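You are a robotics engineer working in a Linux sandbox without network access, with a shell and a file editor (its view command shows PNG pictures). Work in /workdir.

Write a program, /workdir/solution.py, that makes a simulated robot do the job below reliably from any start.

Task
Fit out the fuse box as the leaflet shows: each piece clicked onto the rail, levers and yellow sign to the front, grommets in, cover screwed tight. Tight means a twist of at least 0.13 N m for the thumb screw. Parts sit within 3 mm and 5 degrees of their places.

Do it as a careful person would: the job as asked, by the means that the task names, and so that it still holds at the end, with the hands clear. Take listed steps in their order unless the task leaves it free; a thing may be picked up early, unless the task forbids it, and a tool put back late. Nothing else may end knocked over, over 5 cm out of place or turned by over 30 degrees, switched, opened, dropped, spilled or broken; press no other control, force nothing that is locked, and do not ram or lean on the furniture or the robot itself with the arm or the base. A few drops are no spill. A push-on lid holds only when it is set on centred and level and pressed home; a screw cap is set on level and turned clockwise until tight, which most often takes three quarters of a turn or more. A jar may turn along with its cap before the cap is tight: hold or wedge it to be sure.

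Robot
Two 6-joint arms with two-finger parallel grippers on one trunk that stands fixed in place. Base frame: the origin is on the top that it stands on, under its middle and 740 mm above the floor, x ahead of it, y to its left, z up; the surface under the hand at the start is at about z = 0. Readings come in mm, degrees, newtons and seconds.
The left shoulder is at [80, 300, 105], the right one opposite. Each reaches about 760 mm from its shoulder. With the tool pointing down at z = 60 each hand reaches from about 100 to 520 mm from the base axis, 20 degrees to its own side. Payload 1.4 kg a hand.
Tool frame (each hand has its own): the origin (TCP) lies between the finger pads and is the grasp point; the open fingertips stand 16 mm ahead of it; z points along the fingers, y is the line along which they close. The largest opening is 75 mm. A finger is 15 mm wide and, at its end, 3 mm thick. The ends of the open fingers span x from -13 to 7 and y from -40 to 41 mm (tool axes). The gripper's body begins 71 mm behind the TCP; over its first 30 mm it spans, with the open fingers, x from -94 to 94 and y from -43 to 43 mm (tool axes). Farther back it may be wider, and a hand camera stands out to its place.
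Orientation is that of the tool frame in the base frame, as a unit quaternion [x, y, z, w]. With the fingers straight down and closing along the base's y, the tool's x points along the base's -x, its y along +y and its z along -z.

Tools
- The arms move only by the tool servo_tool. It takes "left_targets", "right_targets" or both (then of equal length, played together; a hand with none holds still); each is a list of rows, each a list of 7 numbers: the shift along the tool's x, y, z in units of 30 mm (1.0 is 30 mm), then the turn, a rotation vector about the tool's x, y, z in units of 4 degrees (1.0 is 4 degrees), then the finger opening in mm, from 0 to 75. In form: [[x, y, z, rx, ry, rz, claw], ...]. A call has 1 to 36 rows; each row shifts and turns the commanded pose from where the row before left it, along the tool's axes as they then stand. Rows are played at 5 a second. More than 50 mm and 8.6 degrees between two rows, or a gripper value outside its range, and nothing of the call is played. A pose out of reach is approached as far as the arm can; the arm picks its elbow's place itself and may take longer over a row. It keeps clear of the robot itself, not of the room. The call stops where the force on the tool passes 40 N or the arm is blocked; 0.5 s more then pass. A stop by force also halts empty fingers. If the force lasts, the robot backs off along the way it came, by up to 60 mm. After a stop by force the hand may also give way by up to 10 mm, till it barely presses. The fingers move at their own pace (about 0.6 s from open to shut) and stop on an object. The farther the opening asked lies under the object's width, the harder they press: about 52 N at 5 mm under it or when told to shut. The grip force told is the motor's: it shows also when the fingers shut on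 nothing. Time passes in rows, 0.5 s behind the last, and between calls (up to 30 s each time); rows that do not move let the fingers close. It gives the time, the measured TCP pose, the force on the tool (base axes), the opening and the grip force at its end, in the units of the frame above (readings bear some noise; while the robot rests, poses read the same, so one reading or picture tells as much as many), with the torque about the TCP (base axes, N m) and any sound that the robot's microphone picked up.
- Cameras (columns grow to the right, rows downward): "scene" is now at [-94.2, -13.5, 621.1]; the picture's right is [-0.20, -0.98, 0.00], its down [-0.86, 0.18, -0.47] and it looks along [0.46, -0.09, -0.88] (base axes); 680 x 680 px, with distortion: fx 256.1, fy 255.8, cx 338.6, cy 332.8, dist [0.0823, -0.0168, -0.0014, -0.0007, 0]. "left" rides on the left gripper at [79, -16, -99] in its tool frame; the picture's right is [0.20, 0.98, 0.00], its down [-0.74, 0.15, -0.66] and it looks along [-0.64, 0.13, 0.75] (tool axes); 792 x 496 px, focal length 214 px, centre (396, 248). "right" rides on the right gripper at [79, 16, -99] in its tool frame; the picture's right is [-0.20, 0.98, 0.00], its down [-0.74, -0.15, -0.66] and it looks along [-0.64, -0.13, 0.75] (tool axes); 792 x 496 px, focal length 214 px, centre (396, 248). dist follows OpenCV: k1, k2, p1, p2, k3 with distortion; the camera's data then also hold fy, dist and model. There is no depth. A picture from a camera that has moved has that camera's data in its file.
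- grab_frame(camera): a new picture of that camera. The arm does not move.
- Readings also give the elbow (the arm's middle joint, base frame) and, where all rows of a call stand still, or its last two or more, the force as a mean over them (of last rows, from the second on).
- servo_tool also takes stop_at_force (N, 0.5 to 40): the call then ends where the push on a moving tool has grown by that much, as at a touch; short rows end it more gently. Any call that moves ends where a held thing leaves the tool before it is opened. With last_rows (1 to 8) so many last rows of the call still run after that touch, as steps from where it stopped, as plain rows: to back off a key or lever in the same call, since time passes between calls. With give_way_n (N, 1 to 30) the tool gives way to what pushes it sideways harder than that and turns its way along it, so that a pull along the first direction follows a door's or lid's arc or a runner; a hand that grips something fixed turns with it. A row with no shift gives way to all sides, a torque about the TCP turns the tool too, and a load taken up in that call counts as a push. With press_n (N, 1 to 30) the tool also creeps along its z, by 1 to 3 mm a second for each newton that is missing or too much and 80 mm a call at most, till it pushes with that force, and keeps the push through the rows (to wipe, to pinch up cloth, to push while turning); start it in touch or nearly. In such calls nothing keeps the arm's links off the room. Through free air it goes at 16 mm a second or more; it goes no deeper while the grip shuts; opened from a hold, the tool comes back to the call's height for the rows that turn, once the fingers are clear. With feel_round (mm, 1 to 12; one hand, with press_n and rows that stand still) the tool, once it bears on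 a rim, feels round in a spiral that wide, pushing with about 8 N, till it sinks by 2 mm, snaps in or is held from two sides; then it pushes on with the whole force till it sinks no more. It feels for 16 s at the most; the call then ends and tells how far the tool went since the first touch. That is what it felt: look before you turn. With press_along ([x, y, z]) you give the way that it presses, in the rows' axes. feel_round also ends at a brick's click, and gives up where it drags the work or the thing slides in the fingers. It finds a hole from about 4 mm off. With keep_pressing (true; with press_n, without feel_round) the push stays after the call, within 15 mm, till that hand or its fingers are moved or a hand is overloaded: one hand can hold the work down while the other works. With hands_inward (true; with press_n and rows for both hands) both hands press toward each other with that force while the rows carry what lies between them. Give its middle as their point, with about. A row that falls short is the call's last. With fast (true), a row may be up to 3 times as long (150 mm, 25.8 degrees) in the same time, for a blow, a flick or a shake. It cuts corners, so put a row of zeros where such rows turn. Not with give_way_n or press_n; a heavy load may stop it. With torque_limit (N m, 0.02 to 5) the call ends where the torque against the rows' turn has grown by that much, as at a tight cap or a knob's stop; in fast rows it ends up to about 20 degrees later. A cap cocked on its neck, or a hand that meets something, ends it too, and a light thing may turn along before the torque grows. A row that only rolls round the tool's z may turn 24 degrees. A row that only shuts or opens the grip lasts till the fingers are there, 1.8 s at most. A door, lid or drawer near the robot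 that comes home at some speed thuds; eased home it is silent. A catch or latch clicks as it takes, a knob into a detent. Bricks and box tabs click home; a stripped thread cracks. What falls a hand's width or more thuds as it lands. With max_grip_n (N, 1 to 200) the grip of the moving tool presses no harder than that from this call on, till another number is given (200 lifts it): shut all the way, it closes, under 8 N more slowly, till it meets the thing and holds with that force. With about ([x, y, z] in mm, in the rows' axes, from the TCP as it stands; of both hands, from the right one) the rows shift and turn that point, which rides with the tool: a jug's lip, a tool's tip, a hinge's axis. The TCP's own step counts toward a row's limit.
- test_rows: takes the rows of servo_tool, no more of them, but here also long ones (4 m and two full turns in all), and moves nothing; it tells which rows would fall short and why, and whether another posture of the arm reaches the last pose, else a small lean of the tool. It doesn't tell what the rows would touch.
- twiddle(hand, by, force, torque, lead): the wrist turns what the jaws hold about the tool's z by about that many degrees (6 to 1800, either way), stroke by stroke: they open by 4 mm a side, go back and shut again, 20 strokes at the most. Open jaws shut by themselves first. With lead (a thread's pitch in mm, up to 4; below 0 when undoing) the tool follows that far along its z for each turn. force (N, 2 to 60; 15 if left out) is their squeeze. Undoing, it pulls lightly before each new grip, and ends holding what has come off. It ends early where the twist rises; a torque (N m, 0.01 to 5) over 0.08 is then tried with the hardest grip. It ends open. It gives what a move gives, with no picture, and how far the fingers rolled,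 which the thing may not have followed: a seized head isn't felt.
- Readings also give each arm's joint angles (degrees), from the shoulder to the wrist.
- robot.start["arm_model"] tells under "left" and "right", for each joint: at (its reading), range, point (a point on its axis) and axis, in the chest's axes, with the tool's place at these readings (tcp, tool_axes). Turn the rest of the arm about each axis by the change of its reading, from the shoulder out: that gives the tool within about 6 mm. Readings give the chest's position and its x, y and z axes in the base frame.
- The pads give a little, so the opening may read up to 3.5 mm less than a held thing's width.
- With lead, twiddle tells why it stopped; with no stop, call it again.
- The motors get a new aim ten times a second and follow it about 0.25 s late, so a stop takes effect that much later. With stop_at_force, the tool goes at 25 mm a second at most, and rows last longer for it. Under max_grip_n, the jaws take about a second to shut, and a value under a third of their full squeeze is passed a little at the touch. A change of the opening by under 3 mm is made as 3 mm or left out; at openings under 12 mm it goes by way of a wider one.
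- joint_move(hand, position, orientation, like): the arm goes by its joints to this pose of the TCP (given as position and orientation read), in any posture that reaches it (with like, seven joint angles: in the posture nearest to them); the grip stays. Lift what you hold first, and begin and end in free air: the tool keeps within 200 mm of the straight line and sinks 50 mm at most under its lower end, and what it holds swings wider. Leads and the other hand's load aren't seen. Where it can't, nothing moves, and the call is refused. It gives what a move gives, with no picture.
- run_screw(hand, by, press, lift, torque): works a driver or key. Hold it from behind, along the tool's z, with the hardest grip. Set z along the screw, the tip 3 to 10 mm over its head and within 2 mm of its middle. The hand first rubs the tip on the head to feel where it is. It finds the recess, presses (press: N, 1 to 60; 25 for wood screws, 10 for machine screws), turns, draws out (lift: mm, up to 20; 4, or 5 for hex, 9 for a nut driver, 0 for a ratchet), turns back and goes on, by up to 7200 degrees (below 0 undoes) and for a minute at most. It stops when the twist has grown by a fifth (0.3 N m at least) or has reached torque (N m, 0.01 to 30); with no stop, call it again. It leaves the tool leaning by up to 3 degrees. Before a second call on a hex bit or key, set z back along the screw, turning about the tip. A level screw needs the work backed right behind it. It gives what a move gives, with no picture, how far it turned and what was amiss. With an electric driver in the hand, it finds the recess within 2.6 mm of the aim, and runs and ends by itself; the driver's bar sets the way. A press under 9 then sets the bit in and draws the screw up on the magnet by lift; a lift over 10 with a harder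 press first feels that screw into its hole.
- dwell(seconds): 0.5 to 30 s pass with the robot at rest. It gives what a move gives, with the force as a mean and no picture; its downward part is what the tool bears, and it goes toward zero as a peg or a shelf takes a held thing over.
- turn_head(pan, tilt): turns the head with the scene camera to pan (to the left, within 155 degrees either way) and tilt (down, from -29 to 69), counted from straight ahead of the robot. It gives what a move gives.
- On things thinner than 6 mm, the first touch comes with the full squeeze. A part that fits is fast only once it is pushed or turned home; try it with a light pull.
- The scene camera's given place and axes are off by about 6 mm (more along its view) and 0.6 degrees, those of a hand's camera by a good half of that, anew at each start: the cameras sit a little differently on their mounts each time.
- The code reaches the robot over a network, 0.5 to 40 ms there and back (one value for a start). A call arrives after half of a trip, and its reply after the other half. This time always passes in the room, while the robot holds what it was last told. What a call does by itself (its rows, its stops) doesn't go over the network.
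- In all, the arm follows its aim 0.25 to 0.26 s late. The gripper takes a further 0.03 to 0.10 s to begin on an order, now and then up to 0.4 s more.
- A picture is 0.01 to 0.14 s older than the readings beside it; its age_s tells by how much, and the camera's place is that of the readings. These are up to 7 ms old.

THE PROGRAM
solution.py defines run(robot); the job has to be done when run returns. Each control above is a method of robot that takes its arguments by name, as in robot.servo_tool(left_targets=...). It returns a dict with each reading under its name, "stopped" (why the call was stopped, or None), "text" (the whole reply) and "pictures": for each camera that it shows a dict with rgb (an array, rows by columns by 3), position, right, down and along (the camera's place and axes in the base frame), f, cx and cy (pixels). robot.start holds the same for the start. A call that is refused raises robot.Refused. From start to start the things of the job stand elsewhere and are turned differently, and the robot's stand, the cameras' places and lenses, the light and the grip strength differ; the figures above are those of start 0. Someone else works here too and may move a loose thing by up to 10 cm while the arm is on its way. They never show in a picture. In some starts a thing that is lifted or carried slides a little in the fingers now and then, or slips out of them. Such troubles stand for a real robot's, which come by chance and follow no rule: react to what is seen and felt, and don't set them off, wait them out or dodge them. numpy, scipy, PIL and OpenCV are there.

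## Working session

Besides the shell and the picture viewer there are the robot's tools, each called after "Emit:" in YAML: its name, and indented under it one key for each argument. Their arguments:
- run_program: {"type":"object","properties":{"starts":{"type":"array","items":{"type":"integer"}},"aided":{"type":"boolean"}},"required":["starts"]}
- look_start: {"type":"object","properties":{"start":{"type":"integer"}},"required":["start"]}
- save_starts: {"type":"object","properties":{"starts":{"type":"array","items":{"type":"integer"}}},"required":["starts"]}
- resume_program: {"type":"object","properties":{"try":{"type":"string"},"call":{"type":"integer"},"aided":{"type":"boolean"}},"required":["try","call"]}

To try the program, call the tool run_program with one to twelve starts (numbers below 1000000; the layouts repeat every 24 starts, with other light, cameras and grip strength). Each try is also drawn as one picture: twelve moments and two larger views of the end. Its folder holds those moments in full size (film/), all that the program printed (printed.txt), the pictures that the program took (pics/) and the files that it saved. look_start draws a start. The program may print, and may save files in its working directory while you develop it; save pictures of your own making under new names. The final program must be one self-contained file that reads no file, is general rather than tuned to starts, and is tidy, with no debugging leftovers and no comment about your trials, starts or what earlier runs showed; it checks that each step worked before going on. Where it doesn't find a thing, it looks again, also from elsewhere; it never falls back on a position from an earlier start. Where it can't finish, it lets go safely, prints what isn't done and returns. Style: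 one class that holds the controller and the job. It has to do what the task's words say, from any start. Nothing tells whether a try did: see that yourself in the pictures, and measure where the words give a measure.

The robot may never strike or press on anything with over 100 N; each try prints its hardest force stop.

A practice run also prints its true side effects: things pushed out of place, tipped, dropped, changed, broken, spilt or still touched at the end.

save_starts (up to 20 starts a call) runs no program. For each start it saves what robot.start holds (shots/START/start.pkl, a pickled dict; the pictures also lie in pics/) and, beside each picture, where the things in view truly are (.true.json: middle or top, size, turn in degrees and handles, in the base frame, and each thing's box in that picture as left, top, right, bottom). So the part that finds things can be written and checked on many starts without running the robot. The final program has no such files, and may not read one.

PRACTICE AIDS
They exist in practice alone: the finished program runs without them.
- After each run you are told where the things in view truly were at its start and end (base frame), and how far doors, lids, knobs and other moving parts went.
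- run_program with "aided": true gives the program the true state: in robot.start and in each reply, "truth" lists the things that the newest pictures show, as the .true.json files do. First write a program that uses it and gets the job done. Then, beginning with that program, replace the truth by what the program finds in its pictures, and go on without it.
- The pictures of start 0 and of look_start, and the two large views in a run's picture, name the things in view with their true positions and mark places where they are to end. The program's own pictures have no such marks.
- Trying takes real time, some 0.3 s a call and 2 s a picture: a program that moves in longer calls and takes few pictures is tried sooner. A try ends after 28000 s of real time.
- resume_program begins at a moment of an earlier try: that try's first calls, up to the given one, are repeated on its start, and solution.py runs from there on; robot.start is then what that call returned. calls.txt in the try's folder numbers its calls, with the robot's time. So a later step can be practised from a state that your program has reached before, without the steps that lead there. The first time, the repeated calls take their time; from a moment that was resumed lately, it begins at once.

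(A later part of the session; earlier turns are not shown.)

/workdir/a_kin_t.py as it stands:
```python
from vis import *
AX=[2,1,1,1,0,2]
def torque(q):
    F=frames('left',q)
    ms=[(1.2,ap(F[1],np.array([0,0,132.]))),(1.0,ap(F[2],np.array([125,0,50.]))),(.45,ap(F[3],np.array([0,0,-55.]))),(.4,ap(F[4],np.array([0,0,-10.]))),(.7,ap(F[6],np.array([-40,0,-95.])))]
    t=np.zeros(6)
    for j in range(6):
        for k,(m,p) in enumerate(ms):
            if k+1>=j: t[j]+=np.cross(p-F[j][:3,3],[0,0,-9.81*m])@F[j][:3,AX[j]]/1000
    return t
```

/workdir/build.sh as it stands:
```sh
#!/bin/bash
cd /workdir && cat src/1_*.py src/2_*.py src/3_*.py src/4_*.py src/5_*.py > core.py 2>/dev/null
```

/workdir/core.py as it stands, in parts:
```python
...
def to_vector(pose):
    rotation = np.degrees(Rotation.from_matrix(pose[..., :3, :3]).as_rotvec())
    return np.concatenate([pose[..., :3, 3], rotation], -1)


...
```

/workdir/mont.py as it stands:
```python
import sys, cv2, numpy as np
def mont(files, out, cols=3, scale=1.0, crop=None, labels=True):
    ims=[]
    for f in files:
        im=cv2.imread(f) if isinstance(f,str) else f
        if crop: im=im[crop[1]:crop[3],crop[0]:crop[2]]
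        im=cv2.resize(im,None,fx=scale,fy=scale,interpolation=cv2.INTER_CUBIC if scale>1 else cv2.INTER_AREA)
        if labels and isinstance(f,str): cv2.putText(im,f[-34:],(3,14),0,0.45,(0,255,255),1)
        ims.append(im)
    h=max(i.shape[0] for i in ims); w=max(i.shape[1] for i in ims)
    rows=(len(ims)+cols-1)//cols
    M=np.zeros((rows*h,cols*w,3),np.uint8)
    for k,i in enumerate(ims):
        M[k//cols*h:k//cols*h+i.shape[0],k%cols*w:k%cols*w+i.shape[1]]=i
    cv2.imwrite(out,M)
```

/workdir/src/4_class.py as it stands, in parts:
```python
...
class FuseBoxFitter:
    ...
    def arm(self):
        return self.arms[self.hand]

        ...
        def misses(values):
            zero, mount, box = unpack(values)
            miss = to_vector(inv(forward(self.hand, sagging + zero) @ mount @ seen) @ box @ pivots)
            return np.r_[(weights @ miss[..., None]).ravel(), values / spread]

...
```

```bash
cd /workdir && sed -n 290,540p src/4_class.py
```

```text
            view.pose = shift(z=1000) @ arm.given_mount
            views.append((view, solid(finger_parts(self.hand, self.width), 2),
                          solid(palm_parts(self.hand, self.width), 50)))
        home, steps = shift(z=1000), np.arange(-10, 10.1, 1.25)
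        offsets, merit = grid(steps, steps, steps), 0
        for view, fingers, palm in views:
            edges = outline(view, fingers, home, [(palm, home)], 2)
            pixels = project(view, carry(home, edges.points) + offsets[:, None])
            across = sum(sample(slope.mean(2), pixels) * normal for slope, normal in zip(slopes(view, 1.5), edges.normals.T))
            merit = merit + np.clip(across * np.sign(edges.contrast.sum(1)), 0, .5).sum(1)
        start = home @ shift(*offsets[merit.argmax()])
        fits = [fit(view, fingers, home, [(palm, start)], (8, 8, 8, .2, .2, .2), start=start, reaches=(3, 2, 2))
                for view, fingers, palm in views]
        offset = np.linalg.solve(sum(found.information for found in fits),
                                 sum(found.information @ to_vector(inv(home) @ found.pose) for found in fits))
        arm.fingers = arm.mount = inv(from_vector(offset)) @ arm.given_mount

    def calibrate(self):
        """Fits the joints' zeros, the camera's seat and the box's place to all sightings of the box."""
        arm, start = self.arm, self.box.pose
        motors, seen, pivots, weights = (np.array(column) for column in zip(*arm.sightings))
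        sagging = motors + sag(self.hand, motors)
        known = any(other.sightings for other in self.arms.values() if other is not arm)
        spread = np.r_[[.8, 1.2, 1.2, 2, 2, 2], [.6, .6, .6, .25, .25, .25], [.3, .3, .05] if known else [12, 12, 3]]

        def unpack(values):
            return values[:6], from_vector(values[6:12]) @ arm.fingers, start @ shift(*values[12:14]) @ turn(Z, values[14])

        def misses(values):
            zero, mount, box = unpack(values)
            miss = to_vector(inv(forward(self.hand, sagging + zero) @ mount @ seen) @ box @ pivots)
            return np.r_[(weights @ miss[..., None]).ravel(), values / spread]

        values = np.r_[arm.zero, to_vector(arm.mount @ inv(arm.fingers)), 0, 0, 0]
        values = least_squares(misses, values, loss='soft_l1', f_scale=1.5, x_scale=spread, max_nfev=25).x
        arm.zero, arm.mount, box = unpack(values)
        if not known:
            self.box.pose = box

    def sight_box(self, view, spread=(1.5, 1.5, 1.5, .4, .4, .4)):
        """Where the box is in a view. A good sighting is kept for calibration."""
        found = track(view, self.box.shape, self.box.pose, self.around(view, self.box), spread, self.box.pose)
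        if found.support > .4 and found.count > 80:
            data = found.information - np.diag(np.array(spread) ** -2.0) + 1e-6 * np.eye(6)
            doubt = 4 * inv(data) + np.diag([.35, .35, .35, .1, .1, .1]) ** 2
            self.arm.sightings.append((view.motors, inv(view.pose) @ found.pose @ found.pivot, found.pivot,
                                       np.linalg.cholesky(inv(doubt)).T))
        return found

    def vantages(self, points, distance, count=6000):
        """Joint angles from which the hand's camera might see points; with how well it sees each."""
        middle = points.mean(0) - BASE[self.hand]
        q = self.random.uniform((-55, -45, 35, 0, -55, -110), (55, 70, 150, 84, 55, 110), (count, 6))
        q[:, 0] = np.clip(q[:, 0] + np.degrees(np.arctan2(middle[1], middle[0])), LOWEST[0] + 5, HIGHEST[0] - 5)
        cameras = forward(self.hand, q) @ self.arm.mount
        local = carry(inv(cameras), points)
        u, v = np.moveaxis(local[..., :2] / np.maximum(local[..., 2:], 1), -1, 0)
        free = (abs(u) < 1.6) & (v > -1.03) & (v < np.interp(abs(u), (0, .6, 1.2), (-.22, -.2, .5)))
        steep = unit(cameras[:, None, :3, 3] - points)[..., 2]
        merit = free * np.clip(steep / .7, 0, 1) * np.minimum(distance / np.maximum(norm(local, axis=2), 1), 1)
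        self.chart()
        best = np.argsort(-merit.sum(1))[:1200]
        best = best[self.room(q[best]) >= MARGINS[-1]]
        best = best[self.room(q[best] + (0, 3, 0, 0, 0, 0)) >= MARGINS[-1]]
        return q[best], merit[best]

    def prepare(self, hand):
        """Puts a hand to work; the first time, calibrates it on the box."""
        self.hand = hand
        if self.arm.sightings:
            return
        corners = carry(self.box.pose, grid((-150, 0, 150), (-75, 75), (RIM,)))
        q, merit = self.vantages(corners, 300, 20000)
        q = q[merit.sum(1) >= min(.8 * merit.sum(1).max(), np.sort(merit.sum(1))[::-1][:150].min())]
        chosen = [q[0]]
        for _ in range(8):
            chosen.append(q[np.argmax(np.min([norm((q - other) * (1, 1, 1, 1.5, 1.5, .5), axis=1) for other in chosen], 0))])
        while chosen:
            goal = chosen.pop(np.argmin([abs(other - self.joints()).max() for other in chosen]))
            self.travel(forward(hand, goal))
            if self.arm.fingers is None:
                self.find_fingers()
            before = len(self.arm.sightings)
            self.sight_box(self.look(), (12, 12, 8, 3, 3, 3) if before < 3 else (5, 5, 4, 1.5, 1.5, 1.5))
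            if len(self.arm.sightings) > before:
                self.calibrate()
        if len(self.arm.sightings) < 3:
            raise RuntimeError('the hand camera does not find the box')

    def refresh(self, view, thing, spread=ON_BENCH):
        """Measures a thing on the bench anew. Tells whether it is still there."""
        found = track(view, thing.shape, levelled(thing.kind, thing.pose), self.around(view, thing), spread)
        if found.support < (.3 if thing.kind == SCREW else .45):
            return False
        thing.pose = found.pose
        self.check_facing(view, thing)
        return True

    def check_facing(self, view, thing):
        """Weighs which way round a lever or the cover's sign is."""
        if thing.kind == COVER or (thing.kind in CAPS and thing.kind != 'blanking piece'):
            other = thing.pose @ MIRROR[1]
            thing.facing += difference(view, thing.shape, thing.pose, other, self.around(view, thing))
            if thing.facing < 0:
                thing.pose, thing.facing = other, -thing.facing

    def measure_grip(self, view):
        """Finds how the held thing sits in the fingers."""
        thing = self.held
        found = track(view, thing.shape, thing.pose, self.around(view, thing), IN_HAND, view.tool @ turn(X, 90))
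        if found.support > .25:
            thing.pose, self.grip = found.pose, inv(view.tool) @ found.pose
        return found

    # ------------------------------------------------------------ planning

    def grasp_costs(self, poses, grasps):
        """For a thing in each of these poses, the cost of each grasp; infinite where it won't do."""
        tools = poses[:, None] @ np.array([grasp.pose for grasp in grasps])
        (q, slack), (back, back_slack) = (inverse(self.hand, tools @ shift(z=-way)) for way in (0, BACK))
        slack = np.minimum(slack, back_slack + 1)
        good = (slack > 3.5) & (tools[..., 2, 2] < -.3)
        room = np.zeros(good.shape)
        opening = max(opening_for(grasp) for grasp in grasps)
        room[good] = self.clearance(q[good], opening)
        for share in (.5, 1):
            good &= room > 4.5
            room[good] = np.minimum(room[good], self.clearance((q + share * (back - q))[good], opening) + 2)
        good &= room > 4.5
        cost = 10 / np.maximum(slack, 1) + 8 / np.maximum(room - 2, 1) + [grasp.cost for grasp in grasps]
        return np.where(good, cost, np.inf)

    def free_places(self, thing, count):
        """Resting poses for a thing on free spots of the bench."""
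        shape = model(thing.kind)
        rests = np.array([rest for rest in shape.rests if thing.kind != SCREW or rest[2, 2] < .7])
        angle, radius = self.random.uniform((-2.2, 170), (2.2, 440), (8 * count, 2)).T
        x, y, _ = BASE[self.hand]
        poses = (shift(x + radius * np.cos(angle), y + radius * np.sin(angle))
                 @ turn(Z, self.random.uniform(0, 360, len(angle))) @ rests[np.arange(len(angle)) % len(rests)])
        points = carry(poses, shape.skin)
        cell = cells(points)
        return poses[self.bench[cell[..., 0], cell[..., 1]].all(1) & (self.gaps(points).min(1) >= 10)][:count]

    def plan(self, thing, seat):
        """The next grasp on the cheapest way to a thing's seat, and where it takes the thing."""
        grasps = model(thing.kind).grasps
        starts, ends = symmetries(thing.kind, levelled(thing.kind, thing.pose)), symmetries(thing.kind, seat)
        self.chart(thing, *[other for other in self.things if other.seated and thing.kind in CAPS])
        last = self.grasp_costs(ends, grasps) + [0 if grasp.seats else np.inf for grasp in grasps]
        self.chart(thing)
        first = self.grasp_costs(starts, grasps)
        to_go, targets = last.min(0), ends[last.argmin(0)]
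        onward = np.zeros(len(grasps), bool)
        if (first.min(0) + to_go).min() > 12:
            places = self.free_places(thing, 600)
            costs = self.grasp_costs(places, grasps)
            way = norm(places[:, :2, 3] - thing.pose[:2, 3], axis=1) / 250
            for _ in range(3):
                via = costs + (8 + way + (costs + to_go).min(1))[:, None]
                better = via.min(0) < to_go
                to_go[better], targets[better] = via.min(0)[better], places[via.argmin(0)[better]]
                onward |= better
        start, k = np.unravel_index((first + to_go).argmin(), first.shape)
        return Record(cost=first[start, k] + to_go[k], hand=self.hand, grasp=grasps[k], start=starts[start],
                      target=targets[k], final=not onward[k])

    # ------------------------------------------------------------ handling

    def pick(self, thing, seat):
        """Goes to a thing, looks at it from close by, takes it and lifts it. Returns the plan that it follows."""
        for _ in range(4):
            step = self.plan(thing, seat)
            if not np.isfinite(step.cost):
                raise RuntimeError('no grasp for the ' + thing.kind)
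            self.arm.opening = opening_for(step.grasp)
            self.travel(step.start @ step.grasp.pose @ shift(z=-BACK))
            thing.pose = step.start
            if not self.refresh(self.look(), thing):
                raise RuntimeError('the %s is not where it was' % thing.kind)
            way, angle = apart(thing.pose, step.start)
            if way < 8 and (angle < 8 or thing.kind == SCREW):
                break
        else:
            raise RuntimeError('the %s does not stay put' % thing.kind)
        goal = thing.pose @ step.grasp.pose
        self.move(goal @ shift(z=-6))
        self.settle(goal @ shift(z=-6), 1.5, tries=2)
        self.move(goal)
        self.settle(goal, 1.0, tries=2)
        tool = self.tool()
        self.set_fingers(0)
        if not step.grasp.width - 5 < self.width < step.grasp.width + 2:
            raise RuntimeError('the grasp of the %s missed' % thing.kind)
        self.held, self.grip = thing, inv(tool) @ thing.pose
        self.grip = self.squared(self.grip, step.grasp)
        self.glide(self.column(self.tool(), 25), .3)
        return step

    @staticmethod
    def squared(grip, grasp):
        """A grip after the fingers have centred the thing and squared it up."""
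        change = to_vector(grip @ grasp.pose)
        return from_vector(change * (1, 0, 1, 0, 1, 0)) @ inv(grasp.pose)

    def let_go(self, room=20):
        """Opens the fingers and draws the hand back."""
        thing = self.held
        thing.pose, self.held = self.tool() @ self.grip, None
        self.set_fingers(min(75, round(self.width + room)))
        start = forward(self.hand, self.aimed())
        path, slack = inverse(self.hand, start @ shift(z=-np.linspace(5, BACK, 8)))
        self.glide(path[slack > 0], .35)

    def set_down(self, pose):
        """Sets the held thing on the bench in a resting pose."""
        thing = self.held
        self.travel(shift(z=22) @ pose @ inv(self.grip), .8)
        self.measure_grip(self.look())
        goal = pose @ inv(self.grip)
        self.move(shift(z=5) @ goal)
        self.settle(shift(z=5) @ goal, 2, tries=2)
        self.nudge((0, 0, -9))
        self.relax()
        self.let_go()
        if not self.refresh(self.look(), thing):
            raise RuntimeError('the %s did not stay as it was set down' % thing.kind)

    def fetch(self, thing, seat):
        """Gets a thing into the hand with a grasp that can seat it. Returns the seat's pose for that grasp."""
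        for _ in range(6):
            step = self.pick(thing, self.box.pose @ seat)
            if step.final:
                return inv(self.box.pose) @ step.target
            self.set_down(step.target)
        raise RuntimeError('no way to bring the %s to its place' % thing.kind)

    def hold_at(self, place, tolerance=.5, looks=2):
        """Holds the thing at a pose in the box's frame, going by the camera. Returns the box's pose as seen."""
        box = self.box.pose
        for _ in range(looks):
            view = self.look()
            self.measure_grip(view)
            found = self.sight_box(view)
            if found.support > .3:
                box = found.pose
            goal = box @ place @ inv(self.grip)
            self.move(goal)
            self.settle(goal, tolerance, self.grip[:3, 3])
        return box
```

```bash
cd /workdir && cat harness.py solution.py ov.py
```

```text
import os
os.environ['OPENBLAS_NUM_THREADS']='1'
import sys,time,pickle,re,json,glob,traceback
import core
from core import *
cv2.setNumThreads(1)
np.set_printoptions(precision=1,suppress=True,linewidth=220)
KIND={'isolator':ORDER[0],'trip switch':ORDER[1],'cooker trip':ORDER[2],'ring trip':ORDER[3],'heater trip':ORDER[4],'shed trip':ORDER[5],'lighting trip':ORDER[6],'blanking piece':ORDER[8],'cable grommet':GROMMET,'fuse box cover':COVER,'thumb screw':SCREW,'leaflet':LEAFLET}
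def true_pose(t):
    k=KIND[t['name']]; m=model(k); mid=m.shape.middle
    if k==LEAFLET: return shift(*t['centre'][:2])@turn(Z,t['yaw'])
    R=turn(Z,t['yaw'])
    if t['tilt']>45: R=R@turn(Y,90)@turn(Z,180) if k in CAPS else R@turn(Y,90)
    return shift(*t['centre'])@R@shift(*-mid)
def fmt(M):
    return '%s ypr%s'%(M[:3,3],Rotation.from_matrix(M[:3,:3]).as_euler('ZYX',degrees=True) if abs(M[2,0])<.8 else np.array([np.degrees(np.arctan2(M[1,2],M[0,2])),M[2,0]*90]))
class Spy:
    """counts calls, prints sounds and stops"""
    def __init__(s,robot): s.r=robot; s.start=robot.start; s.Refused=robot.Refused; s.n=0; s.pics=0; s.truth=None; s.clock=robot.start['clock']
    def __getattr__(s,name):
        f=getattr(s.r,name)
        def g(**kw):
            r=f(**kw); s.n+=1; s.clock=r.get('clock',s.clock)
            if name=='grab_frame': s.truth=r.get('truth'); s.pics+=1
            for l in r['text'].split('\n'):
                if re.search('sound|heard|microph|fell short|falls short',l) and 'none' not in l: print('   [%d] %s'%(s.n,l[:300]))
            if r.get('stopped'): print('   [%d] STOP %s'%(s.n,r['stopped'][:300]))
            return r
        return g
class Dev(FuseBoxFitter):
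    def __init__(s,robot):
        super().__init__(Spy(robot)); s.t0=time.time(); s.k=0; os.makedirs('log',exist_ok=True)
    def say(s,*a): print('%d t%.0f'%(s.robot.n,s.robot.clock),*a,flush=True)
    def record(s,view,cam):
        view.k=s.k=s.k+1
        cv2.imwrite('log/%03d.png'%view.k,(view.image[:,:,::-1]*255).round().astype('u1'))
        view.meta=dict(cam=cam,pose=view.pose,focal=view.focal,centre=view.centre,tool=getattr(view,'tool',None),width=s.width,hand=s.hand,truth=s.robot.truth,call=s.robot.n,
            things=[(t.kind,t.pose,t.seated) for t in s.things if t.kind!=UNKNOWN],held=s.held and s.held.kind,fits=[])
        s.dump(view)
    def dump(s,view): pickle.dump(view.meta,open('log/%03d.pkl'%view.k,'wb'))
    def note(s,view,kind,pose): view.meta['fits'].append((kind,pose)); s.dump(view)
    def look(s):
        v=super().look(); s.record(v,s.hand); return v
    def truly(s,thing):
        c=carry(thing.pose,thing.shape.middle); T=[t for t in s.robot.truth or [] if KIND[t['name']]==thing.kind]
        if not T: return ''
        t=min(T,key=lambda t:norm(t['centre']-c)); return 'TRUE %s y%d t%d err %s'%(t['centre'],t['yaw'],t['tilt'],c-t['centre'])
    def sight_box(s,view,*a):
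        f=super().sight_box(view,*a); s.note(view,BOX,f.pose); s.say('#%d box %.2f n%d'%(view.k,f.support,f.count),to_vector(inv(s.box.pose)@f.pose)); return f
    def refresh(s,view,thing,*a):
        p=thing.pose; ok=super().refresh(view,thing,*a); s.note(view,thing.kind,thing.pose)
        s.say('#%d see'%view.k,thing.kind,ok,'%.2f'%core.LAST.support,'moved',to_vector(inv(p)@thing.pose),'facing %.1f'%thing.facing,s.truly(thing)); return ok
    def measure_grip(s,view):
        g=s.grip; f=super().measure_grip(view); s.note(view,s.held.kind,f.pose); s.say('#%d grip %.2f n%d'%(view.k,f.support,f.count),to_vector(s.grip@inv(g)),'w',s.width); return f
    def plan(s,thing,*a):
        t=time.time(); p=super().plan(thing,*a); s.say('plan',thing.kind,p.hand,'cost %.1f'%p.cost,'lean',p.grasp.lean,'w',p.grasp.width,'final' if p.final else fmt(p.target),'%.1fs'%(time.time()-t)); return p
    def state(s,tag,box=None,seat=None):
        r=s.reading; h=s.hand; e=''
        if s.held: e=to_vector(inv((s.box.pose if box is None else box)@(np.eye(4) if seat is None else seat))@s.tool()@s.grip)
        s.say(tag,e,'lag',(forward(h,s.aimed())-s.tool())[:3,3],'F',r[h+'_ft_force'],'w',s.width)
    def checkpoint(s,name):
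        d={k:v for k,v in s.__dict__.items() if k not in('robot','reading','heights','bulky','t0')}
        pickle.dump(d,open('state_%s.pkl'%name,'wb')); s.say('CHECKPOINT',name,'call',s.robot.n)
    def restore(s,path):
        s.__dict__.update(pickle.load(open(path,'rb')))
        for t in s.things:
            if t.kind!=UNKNOWN: t.shape=model(t.kind).shape
    def cheat(s,start,box):
        """coarse map from the saved truth"""
        seen={}
        for c in ('scene','left','right'):
            for t in json.load(open('/workdir/shots/%d/pics/000_%s.true.json'%(start%24,c)))['things']: seen[tuple(t['centre'])]=t
        s.box=s.add(BOX,box)
        for t in seen.values(): s.add(KIND[t['name']],true_pose(t))
        s.add(HOLDER,box@shift(440,-60))
        s.bench[:cells(np.array([-20,0.]))[0]]=False
_track=core.track
def track(*a,**k):
    core.LAST=_track(*a,**k); return core.LAST
core.track=track
import sys
sys.path.insert(0,'/workdir')
from harness import *
def run(robot):
    s=Dev(robot); start=int(os.getcwd().split('start')[-1])
    s.cheat(start,shift(280,350)@turn(Z,-90))
    for h in ('right','left'):
        s.hand=h; s.take_aim(); s.glide([np.array([0 if h=='left' else -80,-45,120,50,0,0.])])
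    s.prepare('left'); s.say('zero',s.arm.zero,fmt(s.box.pose),to_vector(s.arm.mount@inv(s.arm.fingers)))
    s.checkpoint('cal')
    x=99
    for kind in ORDER[:3]:
        w=36 if kind in WIDE else 18; seat=shift(x-w/2,0,RAIL_TOP-4); x-=w
        t=[t for t in s.things if t.kind==kind and not t.seated][0]
        seat=s.fetch(t,seat)
        s.travel(s.box.pose@shift(-14,0,22)@seat@inv(s.grip),.7)
        s.checkpoint('hover%d'%x)
        box=s.hold_at(shift(-3,0,10)@seat,1,1); s.state('hover',box,seat)
        box=s.hold_at(shift(0,0,7)@seat,.5,1); s.state('over',box,seat)
        for k in range(12):
            s.nudge((0,0,-4)); s.state('down',box,seat)
        s.relax(); s.state('relaxed',box,seat)
        s.let_go(12); t.seated=True; v=s.look(); s.say(s.truly(t))
    s.say('real',time.time()-s.t0)
"""overlay viewer: ov.py RUN[:start] k,k,k [crop|auto] """
import sys,pickle,glob
from core import *
from mont import mont
def folder(run):
    a=str(run).split(':'); return glob.glob('/workdir/runs/%03d_*%s'%(int(a[0]),'start'+a[1] if len(a)>1 else ''))[0]
def load(run,k):
    f=folder(run); m=pickle.load(open(f+'/log/%03d.pkl'%k,'rb')); im=cv2.imread(f+'/log/%03d.png'%k)[:,:,::-1].astype('f4')/255
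    v=Record(image=np.ascontiguousarray(im),pose=m['pose'],focal=m['focal'],centre=m['centre'],size=np.array(im.shape[1::-1]),slopes={},tool=m['tool'],meta=m,k=k)
    v.own=[(gripper(m['hand'],round(m['width'])),m['tool'])] if m['tool'] is not None else []
    return v
def bodies(v,skip=None):
    T=list(v.meta['things'])
    if skip is not None:
        c=[i for i,t in enumerate(T) if t[0]==skip[0]]
        if c: T.pop(min(c,key=lambda i:norm(T[i][1][:3,3]-skip[1][:3,3])))
    return v.own+[(model(k).shape,p) for k,p,_ in T]
def draw(v,fits=None,crop=None,size=(860,540),gamma=.75,label=''):
    fits=v.meta['fits'] if fits is None else fits; P=[]
    for k,p in fits:
        e=outline(v,model(k).shape,p,bodies(v,(k,p)))
        if len(e.points):
            o,w=probe(v,e,2); P.append((e.pixels,(w>.3)&(abs(o)<.8),k))
    if crop=='auto' and P:
        u=min(P,key=lambda p:model(p[2]).shape.radius)[0]; c=(u.min(0)+u.max(0))/2; h=np.maximum((u.max(0)-u.min(0))/2+25,(64,40)); crop=(*np.maximum(c-h,0).astype(int),*np.minimum(c+h,v.size).astype(int))
    elif crop in(None,'auto'): crop=(0,0,*v.size)
    x0,y0,x1,y1=crop; s=min(size[0]/(x1-x0),size[1]/(y1-y0))
    z=(np.clip(cv2.resize(v.image[y0:y1,x0:x1,::-1],None,fx=s,fy=s,interpolation=cv2.INTER_CUBIC),0,1)**gamma*255).astype('u1')
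    for u,g,_ in P:
        for p,ok in zip(u,g): cv2.circle(z,tuple((((p-(x0,y0)+.5)*s-.5)*16).astype(int).tolist()),14,(0,255,0) if ok else (0,0,255),-1,cv2.LINE_AA,4)
    cv2.putText(z,'%d %s'%(v.k,label),(3,16),0,.6,(0,255,255),2); return z
if __name__=='__main__':
    ks=[int(k) for k in sys.argv[2].split(',')]; crop=sys.argv[3] if len(sys.argv)>3 else None
    if crop and ',' in crop: crop=tuple(map(int,crop.split(',')))
    cols=2 if len(ks)<5 else 3
    mont([draw(load(sys.argv[1],k),crop=crop,size=(800,500) if cols==2 else (560,350),fits=[] if len(sys.argv)>4 else None) for k in ks],'v/a.png',min(cols,len(ks)))
```

```bash
cd /workdir && cat runs/010_start3/printed.txt | cut -c1-220
```

```text
10 t15 #3 box 0.94 n532 [ 0.6  1.8 -0.7 -0.9  0.1 -0.7]
12 t18 #4 box 0.87 n419 [ 0.6  2.6 -1.2 -1.3  0.  -0.8]
14 t22 #5 box 0.86 n360 [ 1.   1.   0.6 -1.5 -0.3 -0.3]
16 t25 #6 box 0.85 n553 [ 3.7 -0.8  2.1 -0.9 -0.1 -0.5]
18 t28 #7 box 0.78 n575 [ 3.1  4.5 -0.5 -0.6  0.  -0.5]
20 t31 #8 box 0.85 n581 [-1.6  4.5 -2.1 -0.6 -0.  -0.3]
22 t34 #9 box 0.87 n570 [-5.6  0.9 -1.2 -1.1  0.4 -0.2]
24 t38 #10 box 0.83 n309 [ 0.1 -0.2 -2.4 -1.3  0.3 -0.1]
26 t40 #11 box 0.80 n416 [ 1.2 -0.1 -0.2 -1.3  0.3 -0.3]
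26 t40 zero [ 0. -0. -0. -0.  0.  0.] [280. 350.   0.] ypr[-90.   0.   0.] [ 0.  0.  0. -0.  0. -0.]
26 t40 CHECKPOINT cal call 26
26 t40 plan red isolator left cost 15.6 lean -50 w 45 [177.4 672.4   0. ] ypr[177.4   0.    0. ] 0.7s
28 t45 #12 see red isolator True 0.89 moved [ 3.4  1.9 -0.6 -1.5 -0.2 -1.2] facing 10.7 TRUE [224.0, 823.0, 18.0] y-111 t90 err [-2.5  1.6  2.9]
37 t60 #13 grip 0.67 n115 [0.7 0.3 0.9 0.2 0.5 0.6] w 44.8
45 t68 #14 see red isolator True 0.93 moved [ 3.3  1.4 -1.8  0.3 -1.9 -0. ] facing 23.6 TRUE [178.0, 675.0, 35.0] y178 t0 err [-2.9 -2.2  1. ]
45 t68 plan red isolator left cost 3.6 lean 12 w 45 final 0.1s
47 t71 #15 see red isolator True 0.86 moved [ 0.   0.5  0.7 -0.1 -1.  -0.3] facing 38.5 TRUE [178.0, 675.0, 35.0] y178 t0 err [-2.3 -2.9  0.5]
55 t91 CHECKPOINT hover63 call 55
56 t91 #16 grip 0.66 n165 [ 2.9  0.3 -0.2  0.6  0.1  0.5] w 44.8
56 t91 #16 box 0.85 n255 [ 2.3  4.1 -1.2 -0.5 -0.4 -0.5]
62 t98 hover [-3.9 -1.   9.7 -0.5 -0.1 -0. ] lag [3.6 2.3 5.1] F [-1.4, 0.6, -3.1] w 44.8
63 t98 #17 grip 0.67 n167 [ 0.2  0.  -0.3 -0.  -0.1  0. ] w 44.8
63 t98 #17 box 0.80 n221 [ 0.9  3.7 -1.2 -0.4 -0.4 -0.2]
67 t102 over [-0.2 -0.3  6.7 -0.4  0.1  0.1] lag [2.5 0.5 3.5] F [0.8, 0.0, -2.2] w 44.8
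68 t103 down [ 0.8  0.4  5.7 -0.5 -0.  -0. ] lag [1.6 1.4 0.5] F [1.8, -0.8, -0.5] w 44.8
69 t104 down [-0.1  1.1  2.1 -0.4  0.1  0.1] lag [1.1 0.6 0.1] F [-0.1, -0.3, -0.5] w 44.8
70 t105 down [-0.   1.2  0.4 -0.4  0.2  0. ] lag [ 1.   0.9 -2.2] F [0.1, 0.0, 1.2] w 44.8
71 t106 down [-0.2  1.5  0.2 -0.4  0.2  0. ] lag [ 0.8  0.6 -6. ] F [0.9, -0.9, 5.8] w 44.8
72 t107 down [-1.   1.4 -0.2 -0.2  0.3  0. ] lag [ 1.   0.  -9.6] F [1.5, -1.3, 8.2] w 44.8
73 t108 down [-1.4  1.5 -0.4  0.   0.6 -0.2] lag [  1.1  -0.1 -13.4] F [1.6, -2.9, 11.9] w 44.8
74 t108 down [-1.3  1.5 -0.6  0.4  0.7 -0.4] lag [  1.5   0.1 -17.2] F [-0.5, -3.0, 14.4] w 44.8
75 t109 down [-1.5  1.3 -0.9  0.7  0.5 -0.4] lag [  2.   -0.3 -20.9] F [-1.3, -4.9, 17.5] w 44.8
76 t110 down [-1.3  1.3 -1.4  0.8  0.6 -0.4] lag [  2.1   0.  -24.4] F [-1.6, -3.5, 20.2] w 44.8
   [77] heard: snap
77 t111 down [-1.2  0.7 -2.6  0.4  0.7 -0.6] lag [  2.3   0.2 -27.2] F [2.6, -5.7, 25.2] w 44.8
78 t112 down [-1.5  0.3 -3.   0.3  0.7 -0.6] lag [  2.5   0.  -30.8] F [1.7, -7.8, 27.6] w 44.8
79 t113 down [-1.6  0.5 -3.3  0.3  0.7 -0.6] lag [  2.3  -0.1 -34.5] F [2.8, -8.8, 32.7] w 44.8
80 t115 relaxed [-1.   1.6 -0.6  0.6  0.6 -0.7] lag [-0.8  0.4 -2.7] F [3.2, -2.3, 2.0] w 44.8
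83 t118 TRUE [285.0, 269.0, 55.0] y-90 t0 err [-0.   0.1 -3. ]
83 t118 plan yellow trip switch left cost 26.6 lean -90 w 45 [ 11.5 583.4  17.7] ypr[-14.7  90. ] 1.3s
85 t124 #19 see yellow trip switch True 0.99 moved [ 3.2 -0.7 -0.3 -0.7 -0.6  0.4] facing 1.9 TRUE [79.0, 514.0, 18.0] y18 t90 err [-0.4  0.2  2.5]
93 t133 #20 grip 0.96 n238 [-0.   0.3  0.3 -0.4  0.1  0.4] w 44.4
100 t141 #21 see yellow trip switch True 1.00 moved [ 0.3  0.8 -0.   0.  -0.3 -0.1] facing 3.6 TRUE [45.0, 575.0, 18.0] y-14 t90 err [ 0.  -0.8  3.5]
100 t141 plan yellow trip switch left cost 15.1 lean -50 w 45 [ 22.1 542.2   0. ] ypr[-20.5   0.    0. ] 1.4s
102 t148 #22 see yellow trip switch False 0.24 moved [ 0. -0.  0.  0.  0.  0.] facing 3.6 TRUE [45.0, 575.0, 18.0] y-14 t90 err [ 0.  -0.8 -0.3]
Traceback (most recent call last):
  File "solution.py", line 15, in run
    seat=s.fetch(t,seat)
  File "/workdir/core.py", line 1111, in fetch
    step = self.pick(thing, self.box.pose @ seat)
  File "/workdir/core.py", line 1059, in pick
    raise RuntimeError('the %s is not where it was' % thing.kind)
RuntimeError: the yellow trip switch is not where it was
```

```bash
cd /workdir && python - <<'E'
import re
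p='src/4_class.py'; s=open(p).read()
s=s.replace("""        values = np.r_[arm.zero, to_vector(arm.mount @ inv(arm.fingers)), 0, 0, 0]
        values = least_squares(misses, values, loss='soft_l1', f_scale=1.5, x_scale=spread, max_nfev=25).x
""","""        values = np.r_[arm.zero, to_vector(arm.mount @ inv(arm.fingers)), 0, 0, 0]
        values += least_squares(lambda step: misses(values + step), np.zeros(len(values)), loss='soft_l1',
                                f_scale=1.5, x_scale=spread, max_nfev=25).x
""")
open(p,'w').write(s)
E
./build.sh; python ov.py 10 21,22,16,18
```

```text
(no output)
```

View /workdir/v/a.png

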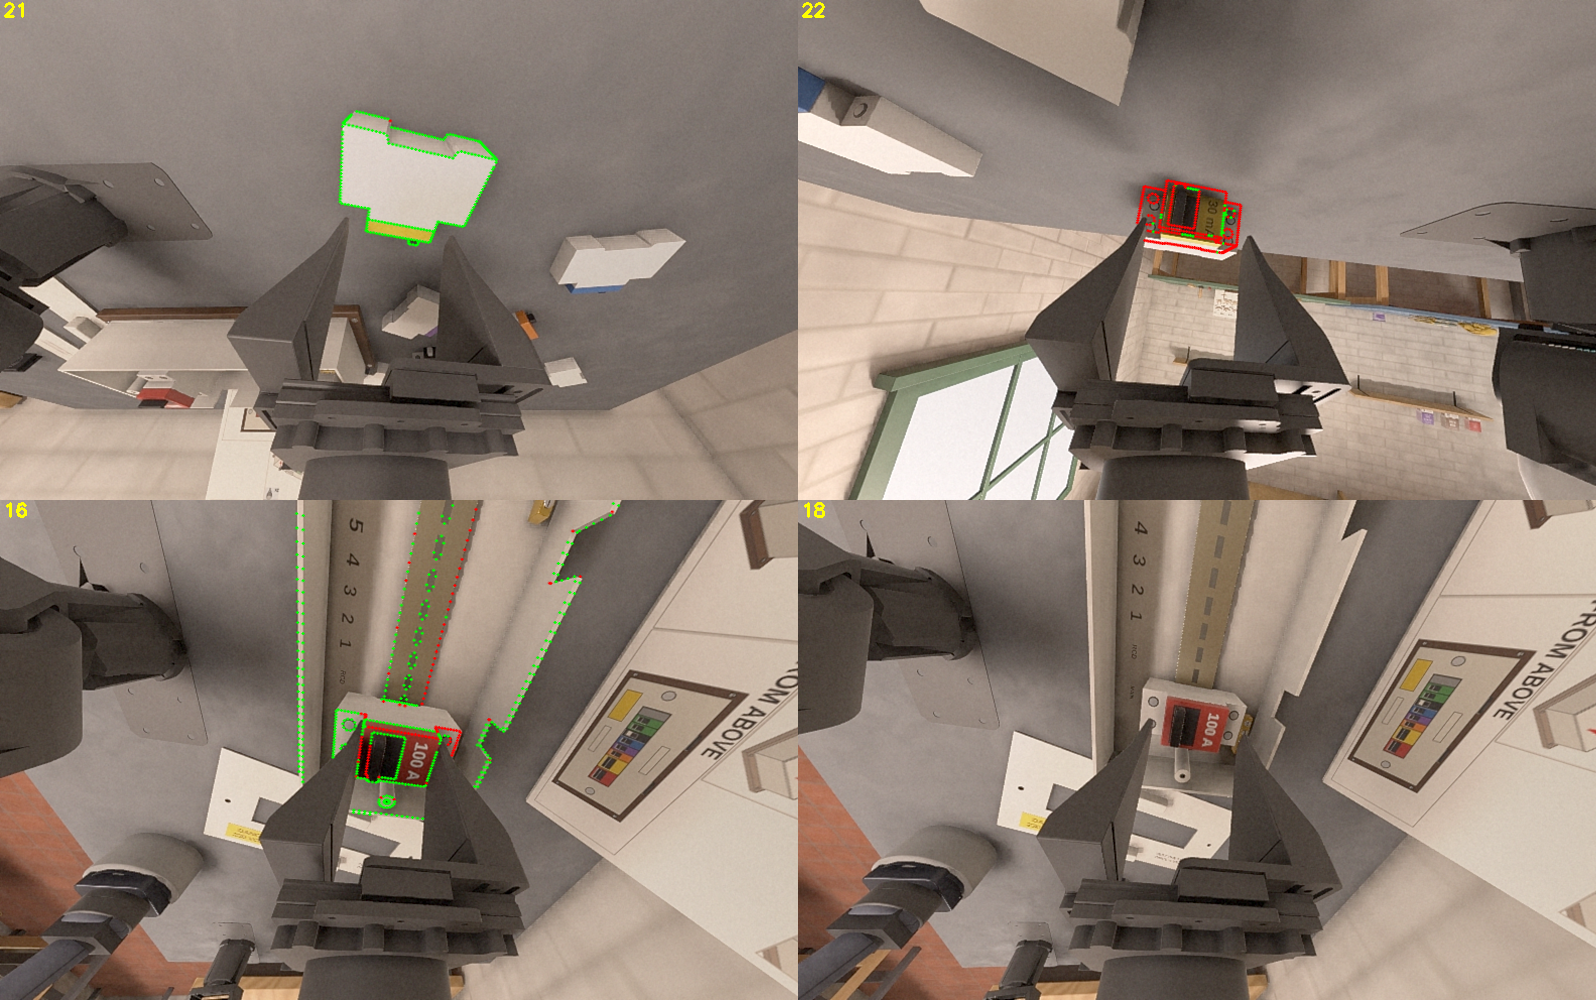

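```bash
cd /workdir && python ov.py 10 16,17,13,22 auto
```

```text
(no output)
```

View /workdir/v/a.png

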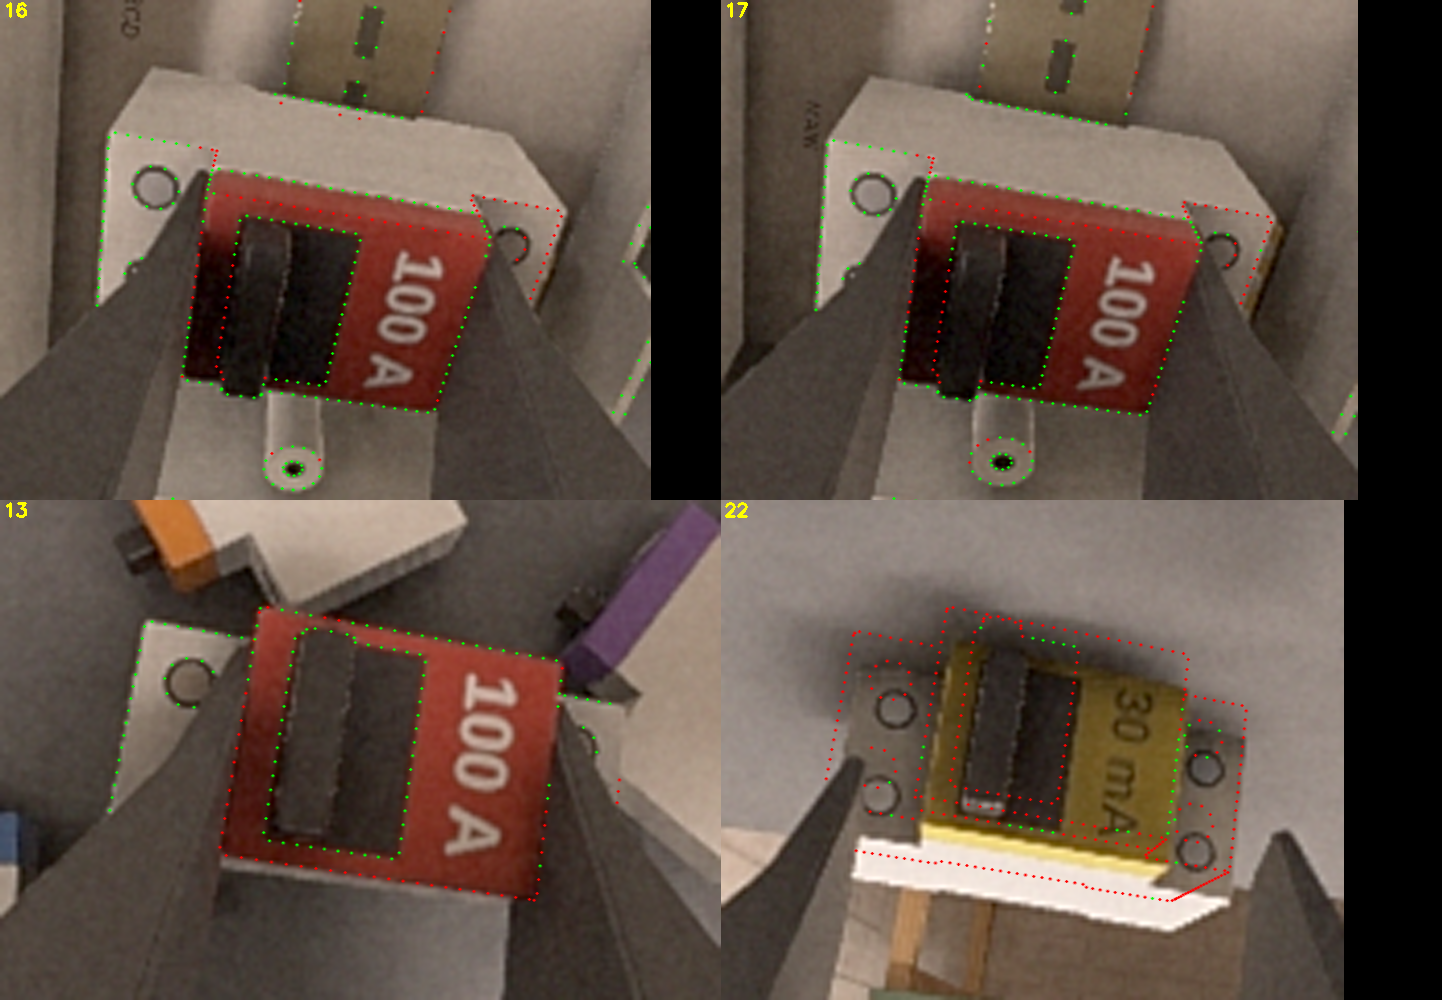

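```bash
cd /workdir && cat a_fr.py | head -40; python a_fr.py 2>&1 | tail -40; ls runs; cat runs/010_start3/calls.txt | head -20 | cut -c1-200
```

```text
from show import *
import a_kin_t as K
np.set_printoptions(precision=2,suppress=True,linewidth=220)
for s in (1,6,13,20):
    L=[e for e in load((7,s)) if e['tag']=='box']
    Qc=np.array([e['q']['left'] for e in L]); Q=np.array([canon('left',e['r']['left_joint angles']) for e in L]); E=(Qc-Q)[1:]; dq=np.diff(Qc,axis=0); TQ=np.array([K.torque(q) for q in Q])[1:]
    print(s)
    for j in range(6):
        A=np.c_[np.ones(len(E)),np.sign(dq[:,j]),TQ[:,j]-TQ[:,j].mean()]; k=abs(dq[:,j])>2; x=np.linalg.lstsq(A[k],E[k,j],rcond=None)[0]
        print('  j',j+1,x,'res %.2f'%(A[k]@x-E[k,j]).std(), (E[:,j]*np.sign(dq[:,j]))[:14])
print(L[0]['r'])
1
  j 1 [-0.16  0.14  0.  ] res 0.29 [ 0.04  0.52  0.13 -0.11  0.07 -0.25 -0.01  0.53  0.23  0.09  0.2  -0.08  0.14  0.49]
  j 2 [0.06 0.3  0.02] res 0.20 [ 0.39  0.15  0.23  0.38  0.14  0.37  0.08  0.5   0.25 -0.19  0.29  0.09  0.34  0.64]
  j 3 [-0.07  0.43 -0.23] res 0.25 [ 0.43  0.33  0.28  0.25  0.54  0.54 -0.14  0.6   0.19  0.11  0.3   0.4   0.53  0.85]
  j 4 [ 0.   0.2 -0.2] res 0.24 [ 0.28  0.31  0.12  0.5   0.1  -0.37 -0.07  0.34  0.27 -0.03  0.08  0.42  0.06  0.05]
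  j 5 [ 0.02  0.15 -0.41] res 0.19 [ 0.27 -0.19  0.07  0.19  0.03  0.42 -0.01  0.1   0.12  0.32  0.38  0.21  0.19  0.24]
  j 6 [ 0.08  0.18 -4.66] res 0.25 [-0.14  0.41  0.2  -0.36  0.34 -0.31  0.19 -0.12  0.24  0.28  0.46  0.23  0.09  0.09]
6
  j 1 [0.06 0.23 0.  ] res 0.25 [-0.4   0.17  0.25  0.48  0.32  0.57  0.26  0.54  0.22  0.55 -0.17 -0.21  0.63  0.  ]
  j 2 [-0.02  0.29 -0.07] res 0.27 [-0.17 -0.07  0.39  0.2   0.51  0.66 -0.02  0.46 -0.21  0.31  0.07  0.6  -0.1  -0.12]
  j 3 [ 0.07  0.22 -0.15] res 0.39 [-0.12 -0.1  -0.3   0.21  0.73  0.11 -0.02  0.67 -0.34  0.91  0.6  -0.34 -0.   -0.42]
  j 4 [-0.06  0.13 -0.2 ] res 0.24 [-0.29  0.05 -0.34 -0.    0.47  0.13  0.21  0.39  0.03 -0.19  0.19  0.64  0.46  0.13]
  j 5 [ 0.04  0.28 -0.26] res 0.14 [ 0.55  0.28  0.19  0.46  0.33  0.67  0.34  0.49  0.14  0.42  0.19 -0.09  0.4   0.27]
  j 6 [-0.08  0.31 12.31] res 0.30 [ 0.87  0.34  0.62  0.67  0.22 -0.07  0.14  0.55  0.11  0.73 -0.45 -0.21 -0.27 -0.16]
13
  j 1 [0.03 0.21 0.  ] res 0.20 [ 0.22  0.12  0.35  0.33  0.25  0.19  0.31  0.21 -0.04  0.29  0.16  0.03  0.54  0.28]
  j 2 [ 0.08  0.29 -0.05] res 0.25 [ 0.13 -0.04  0.27  0.43 -0.14  0.38 -0.06 -0.01  0.63 -0.07  0.03 -0.05  0.48  0.53]
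  j 3 [-0.11  0.27  0.12] res 0.38 [-0.14  0.52 -0.   -0.24 -0.04  0.39 -0.21 -0.33  0.38 -0.26  0.13  0.18  0.44  0.95]
  j 4 [ 0.08  0.24 -0.23] res 0.32 [ 0.01  0.41  0.19  0.07  0.6  -0.1  -0.26  0.04  0.25  0.59 -0.05  0.16  0.11  0.6 ]
  j 5 [-0.02  0.26 -0.52] res 0.18 [0.54 0.23 0.13 0.54 0.33 0.1  0.47 0.4  0.22 0.11 0.21 0.71 0.63 0.31]
  j 6 [-0.04  0.31 -0.07] res 0.26 [ 0.37  0.26  0.12  0.15  0.91  0.41  0.42  0.16  0.63 -0.11  0.21  0.07  0.57  0.15]
20
  j 1 [0.03 0.23 0.  ] res 0.14 [0.12 0.2  0.47 0.24 0.06 0.02 0.06 0.1  0.55 0.2  0.14 0.19 0.41 0.53]
  j 2 [-0.02  0.26  0.02] res 0.16 [0.22 0.12 0.54 0.42 0.17 0.36 0.56 0.26 0.41 0.14 0.09 0.06 0.07 0.17]
  j 3 [ 0.22  0.3  -0.05] res 0.21 [ 0.3   0.15  0.91  0.2   0.25  0.18  0.61  0.15  0.5   0.51  0.49 -0.25 -0.02 -0.24]
  j 4 [-0.08  0.22  0.32] res 0.24 [ 0.25  0.48 -0.66 -0.27  0.23  0.49  0.25  0.29  0.35  0.61  0.34 -0.08  0.03  0.11]
  j 5 [-0.01  0.33 -0.35] res 0.14 [0.16 0.2  0.71 0.45 0.26 0.24 0.19 0.43 0.43 0.52 0.19 0.38 0.54 0.41]
  j 6 [-0.04  0.37 -3.21] res 0.15 [0.28 0.57 0.78 0.46 0.56 0.53 0.55 0.3  0.38 0.08 0.33 0.97 0.29 0.38]
{'stopped': None, 'clock': 18.4, 'left_position': [360.0, 346.8, 150.0], 'left_orientation': [-0.642, 0.76, -0.091, -0.044], 'left_ft_force': [-4.1, -2.0, -3.0], 'left_wrist_torque': [0.04, -0.03, -0.03], 'left_width': 20.0, 'left_gripper_force': 0.0, 'left_joint angles': [-22.2, 11.6, 0.0, 88.7, 81.3, 78.4, 58.1], 'left_elbow': [128.1, 328.1, 363.9], 'right_position': [329.7, -299.7, 329.5], 'right_orientation': [-0.001, 0.82, 0.0, 0.572], 'right_ft_force': [0.1, -0.2, 0.0], 'right_wrist_torque': [0.01, 0.01, 0.03], 'right_width': 0.0, 'right_gripper_force': 42.6, 'right_joint angles': [0.1, -39.3, 0.0, 108.1, 41.4, 90.0, -0.1], 'right_elbow': [-87.0,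 -299.9, 309.0], "left joints allow a turn about the tool's z of": [190.0, -60.0], 'chest position': [-0.0, 0.1, 105.0], 'chest axes': [[1.0, 0.0, 0.0], [0.0, 1.0, 0.0], [0.0, 0.0, 1.0]], 'head pan, tilt': [31.4, 59.1], 'truth': [{'name': 'cable grommet', 'centre': [259.0, -66.0, 13.0], 'size': [34.0, 14.0, 27.0], 'yaw': -73.0, 'tilt': 0, 'foot_top_z': [0.0, 27.0]}, {'name': 'cable grommet', 'centre': [460.0, -74.0, 13.0], 'size': [34.0, 14.0, 27.0], 'yaw': -55.0, 'tilt': 0, 'foot_top_z': [0.0, 27.0]}, {'name': 'fuse box cover', 'centre': [372.0, 87.0, 10.0], 'size': [300.0, 150.0, 20.0], 'yaw': -2.0, 'tilt': 0, 'foot_top_z': [0.0, 20.0]}, {'name': 'isolator', 'centre': [417.0, 662.0, 18.0], 'size': [36.0, 81.0, 70.0], 'yaw': 58.0, 'tilt': 90, 'foot_top_z': [0.0, 36.0]}, {'name': 'cooker trip', 'centre': [280.0, 601.0, 9.0], 'size': [18.0, 81.0, 70.0], 'yaw': 68.0, 'tilt': 90, 'foot_top_z': [0.0, 18.0]}, {'name': 'ring trip', 'centre': [55.0, 636.0, 9.0], 'size': [18.0, 81.0, 70.0], 'yaw': 56.0, 'tilt': 90, 'foot_top_z': [0.0, 18.0]}, {'name': 'heater trip', 'centre': [231.0, 723.0, 9.0], 'size': [18.0, 81.0, 70.0], 'yaw': 70.0, 'tilt': 90, 'foot_top_z': [0.0, 18.0]}, {'name': 'shed trip', 'centre': [412.0, 457.0, 9.0], 'size': [18.0, 81.0, 70.0], 'yaw': 9.0, 'tilt': 90, 'foot_top_z': [0.0, 18.0]}, {'name': 'lighting trip', 'centre': [440.0, 827.0, 9.0], 'size': [18.0, 81.0, 70.0], 'yaw': 32.0, 'tilt': 90, 'foot_top_z': [0.0, 18.0]}, {'name': 'lighting trip', 'centre': [158.0, 828.0, 9.0], 'size': [18.0, 81.0, 70.0], 'yaw': 155.0, 'tilt': 90, 'foot_top_z': [0.0, 18.0]}, {'name': 'blanking piece', 'centre': [329.0, 837.0, 9.0], 'size': [18.0, 81.0, 62.0], 'yaw': 7.0, 'tilt': 90, 'foot_top_z': [0.0, 18.0]}, {'name': 'thumb screw', 'centre': [92.0, 92.0, 10.0], 'size': [19.0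, 19.0, 31.0], 'yaw': -138.0, 'tilt': 91, 'foot_top_z': [0.0, 19.0]}, {'name': 'thumb screw', 'centre': [176.0, -115.0, 10.0], 'size': [19.0, 19.0, 31.0], 'yaw': 150.0, 'tilt': 91, 'foot_top_z': [-1.0, 20.0]}, {'name': 'leaflet', 'centre': [584.0, 394.0, 133.0], 'size': [420.0, 193.0, 265.0], 'yaw': -89.0, 'tilt': 0, 'foot_top_z': [0.0, 265.0]}]}
003_start3
004_start3
005_start3
006_start17
007_start1
007_start13
007_start20
007_start6
008_start3
009_start13
009_start3
010_start3
1 1.2 s joint_move
2 4.9 s servo_tool
3 5.6 s joint_move
4 8.4 s servo_tool
5 11.4 s servo_tool
6 12.9 s servo_tool
7 13.0 s grab_frame
8 14.6 s servo_tool
9 14.6 s grab_frame
10 14.8 s grab_frame
11 18.5 s servo_tool
12 18.5 s grab_frame
13 21.7 s servo_tool
14 21.8 s grab_frame
15 24.7 s servo_tool
16 24.7 s grab_frame
17 27.8 s servo_tool
18 27.8 s grab_frame
19 31.0 s servo_tool
20 31.0 s grab_frame
```

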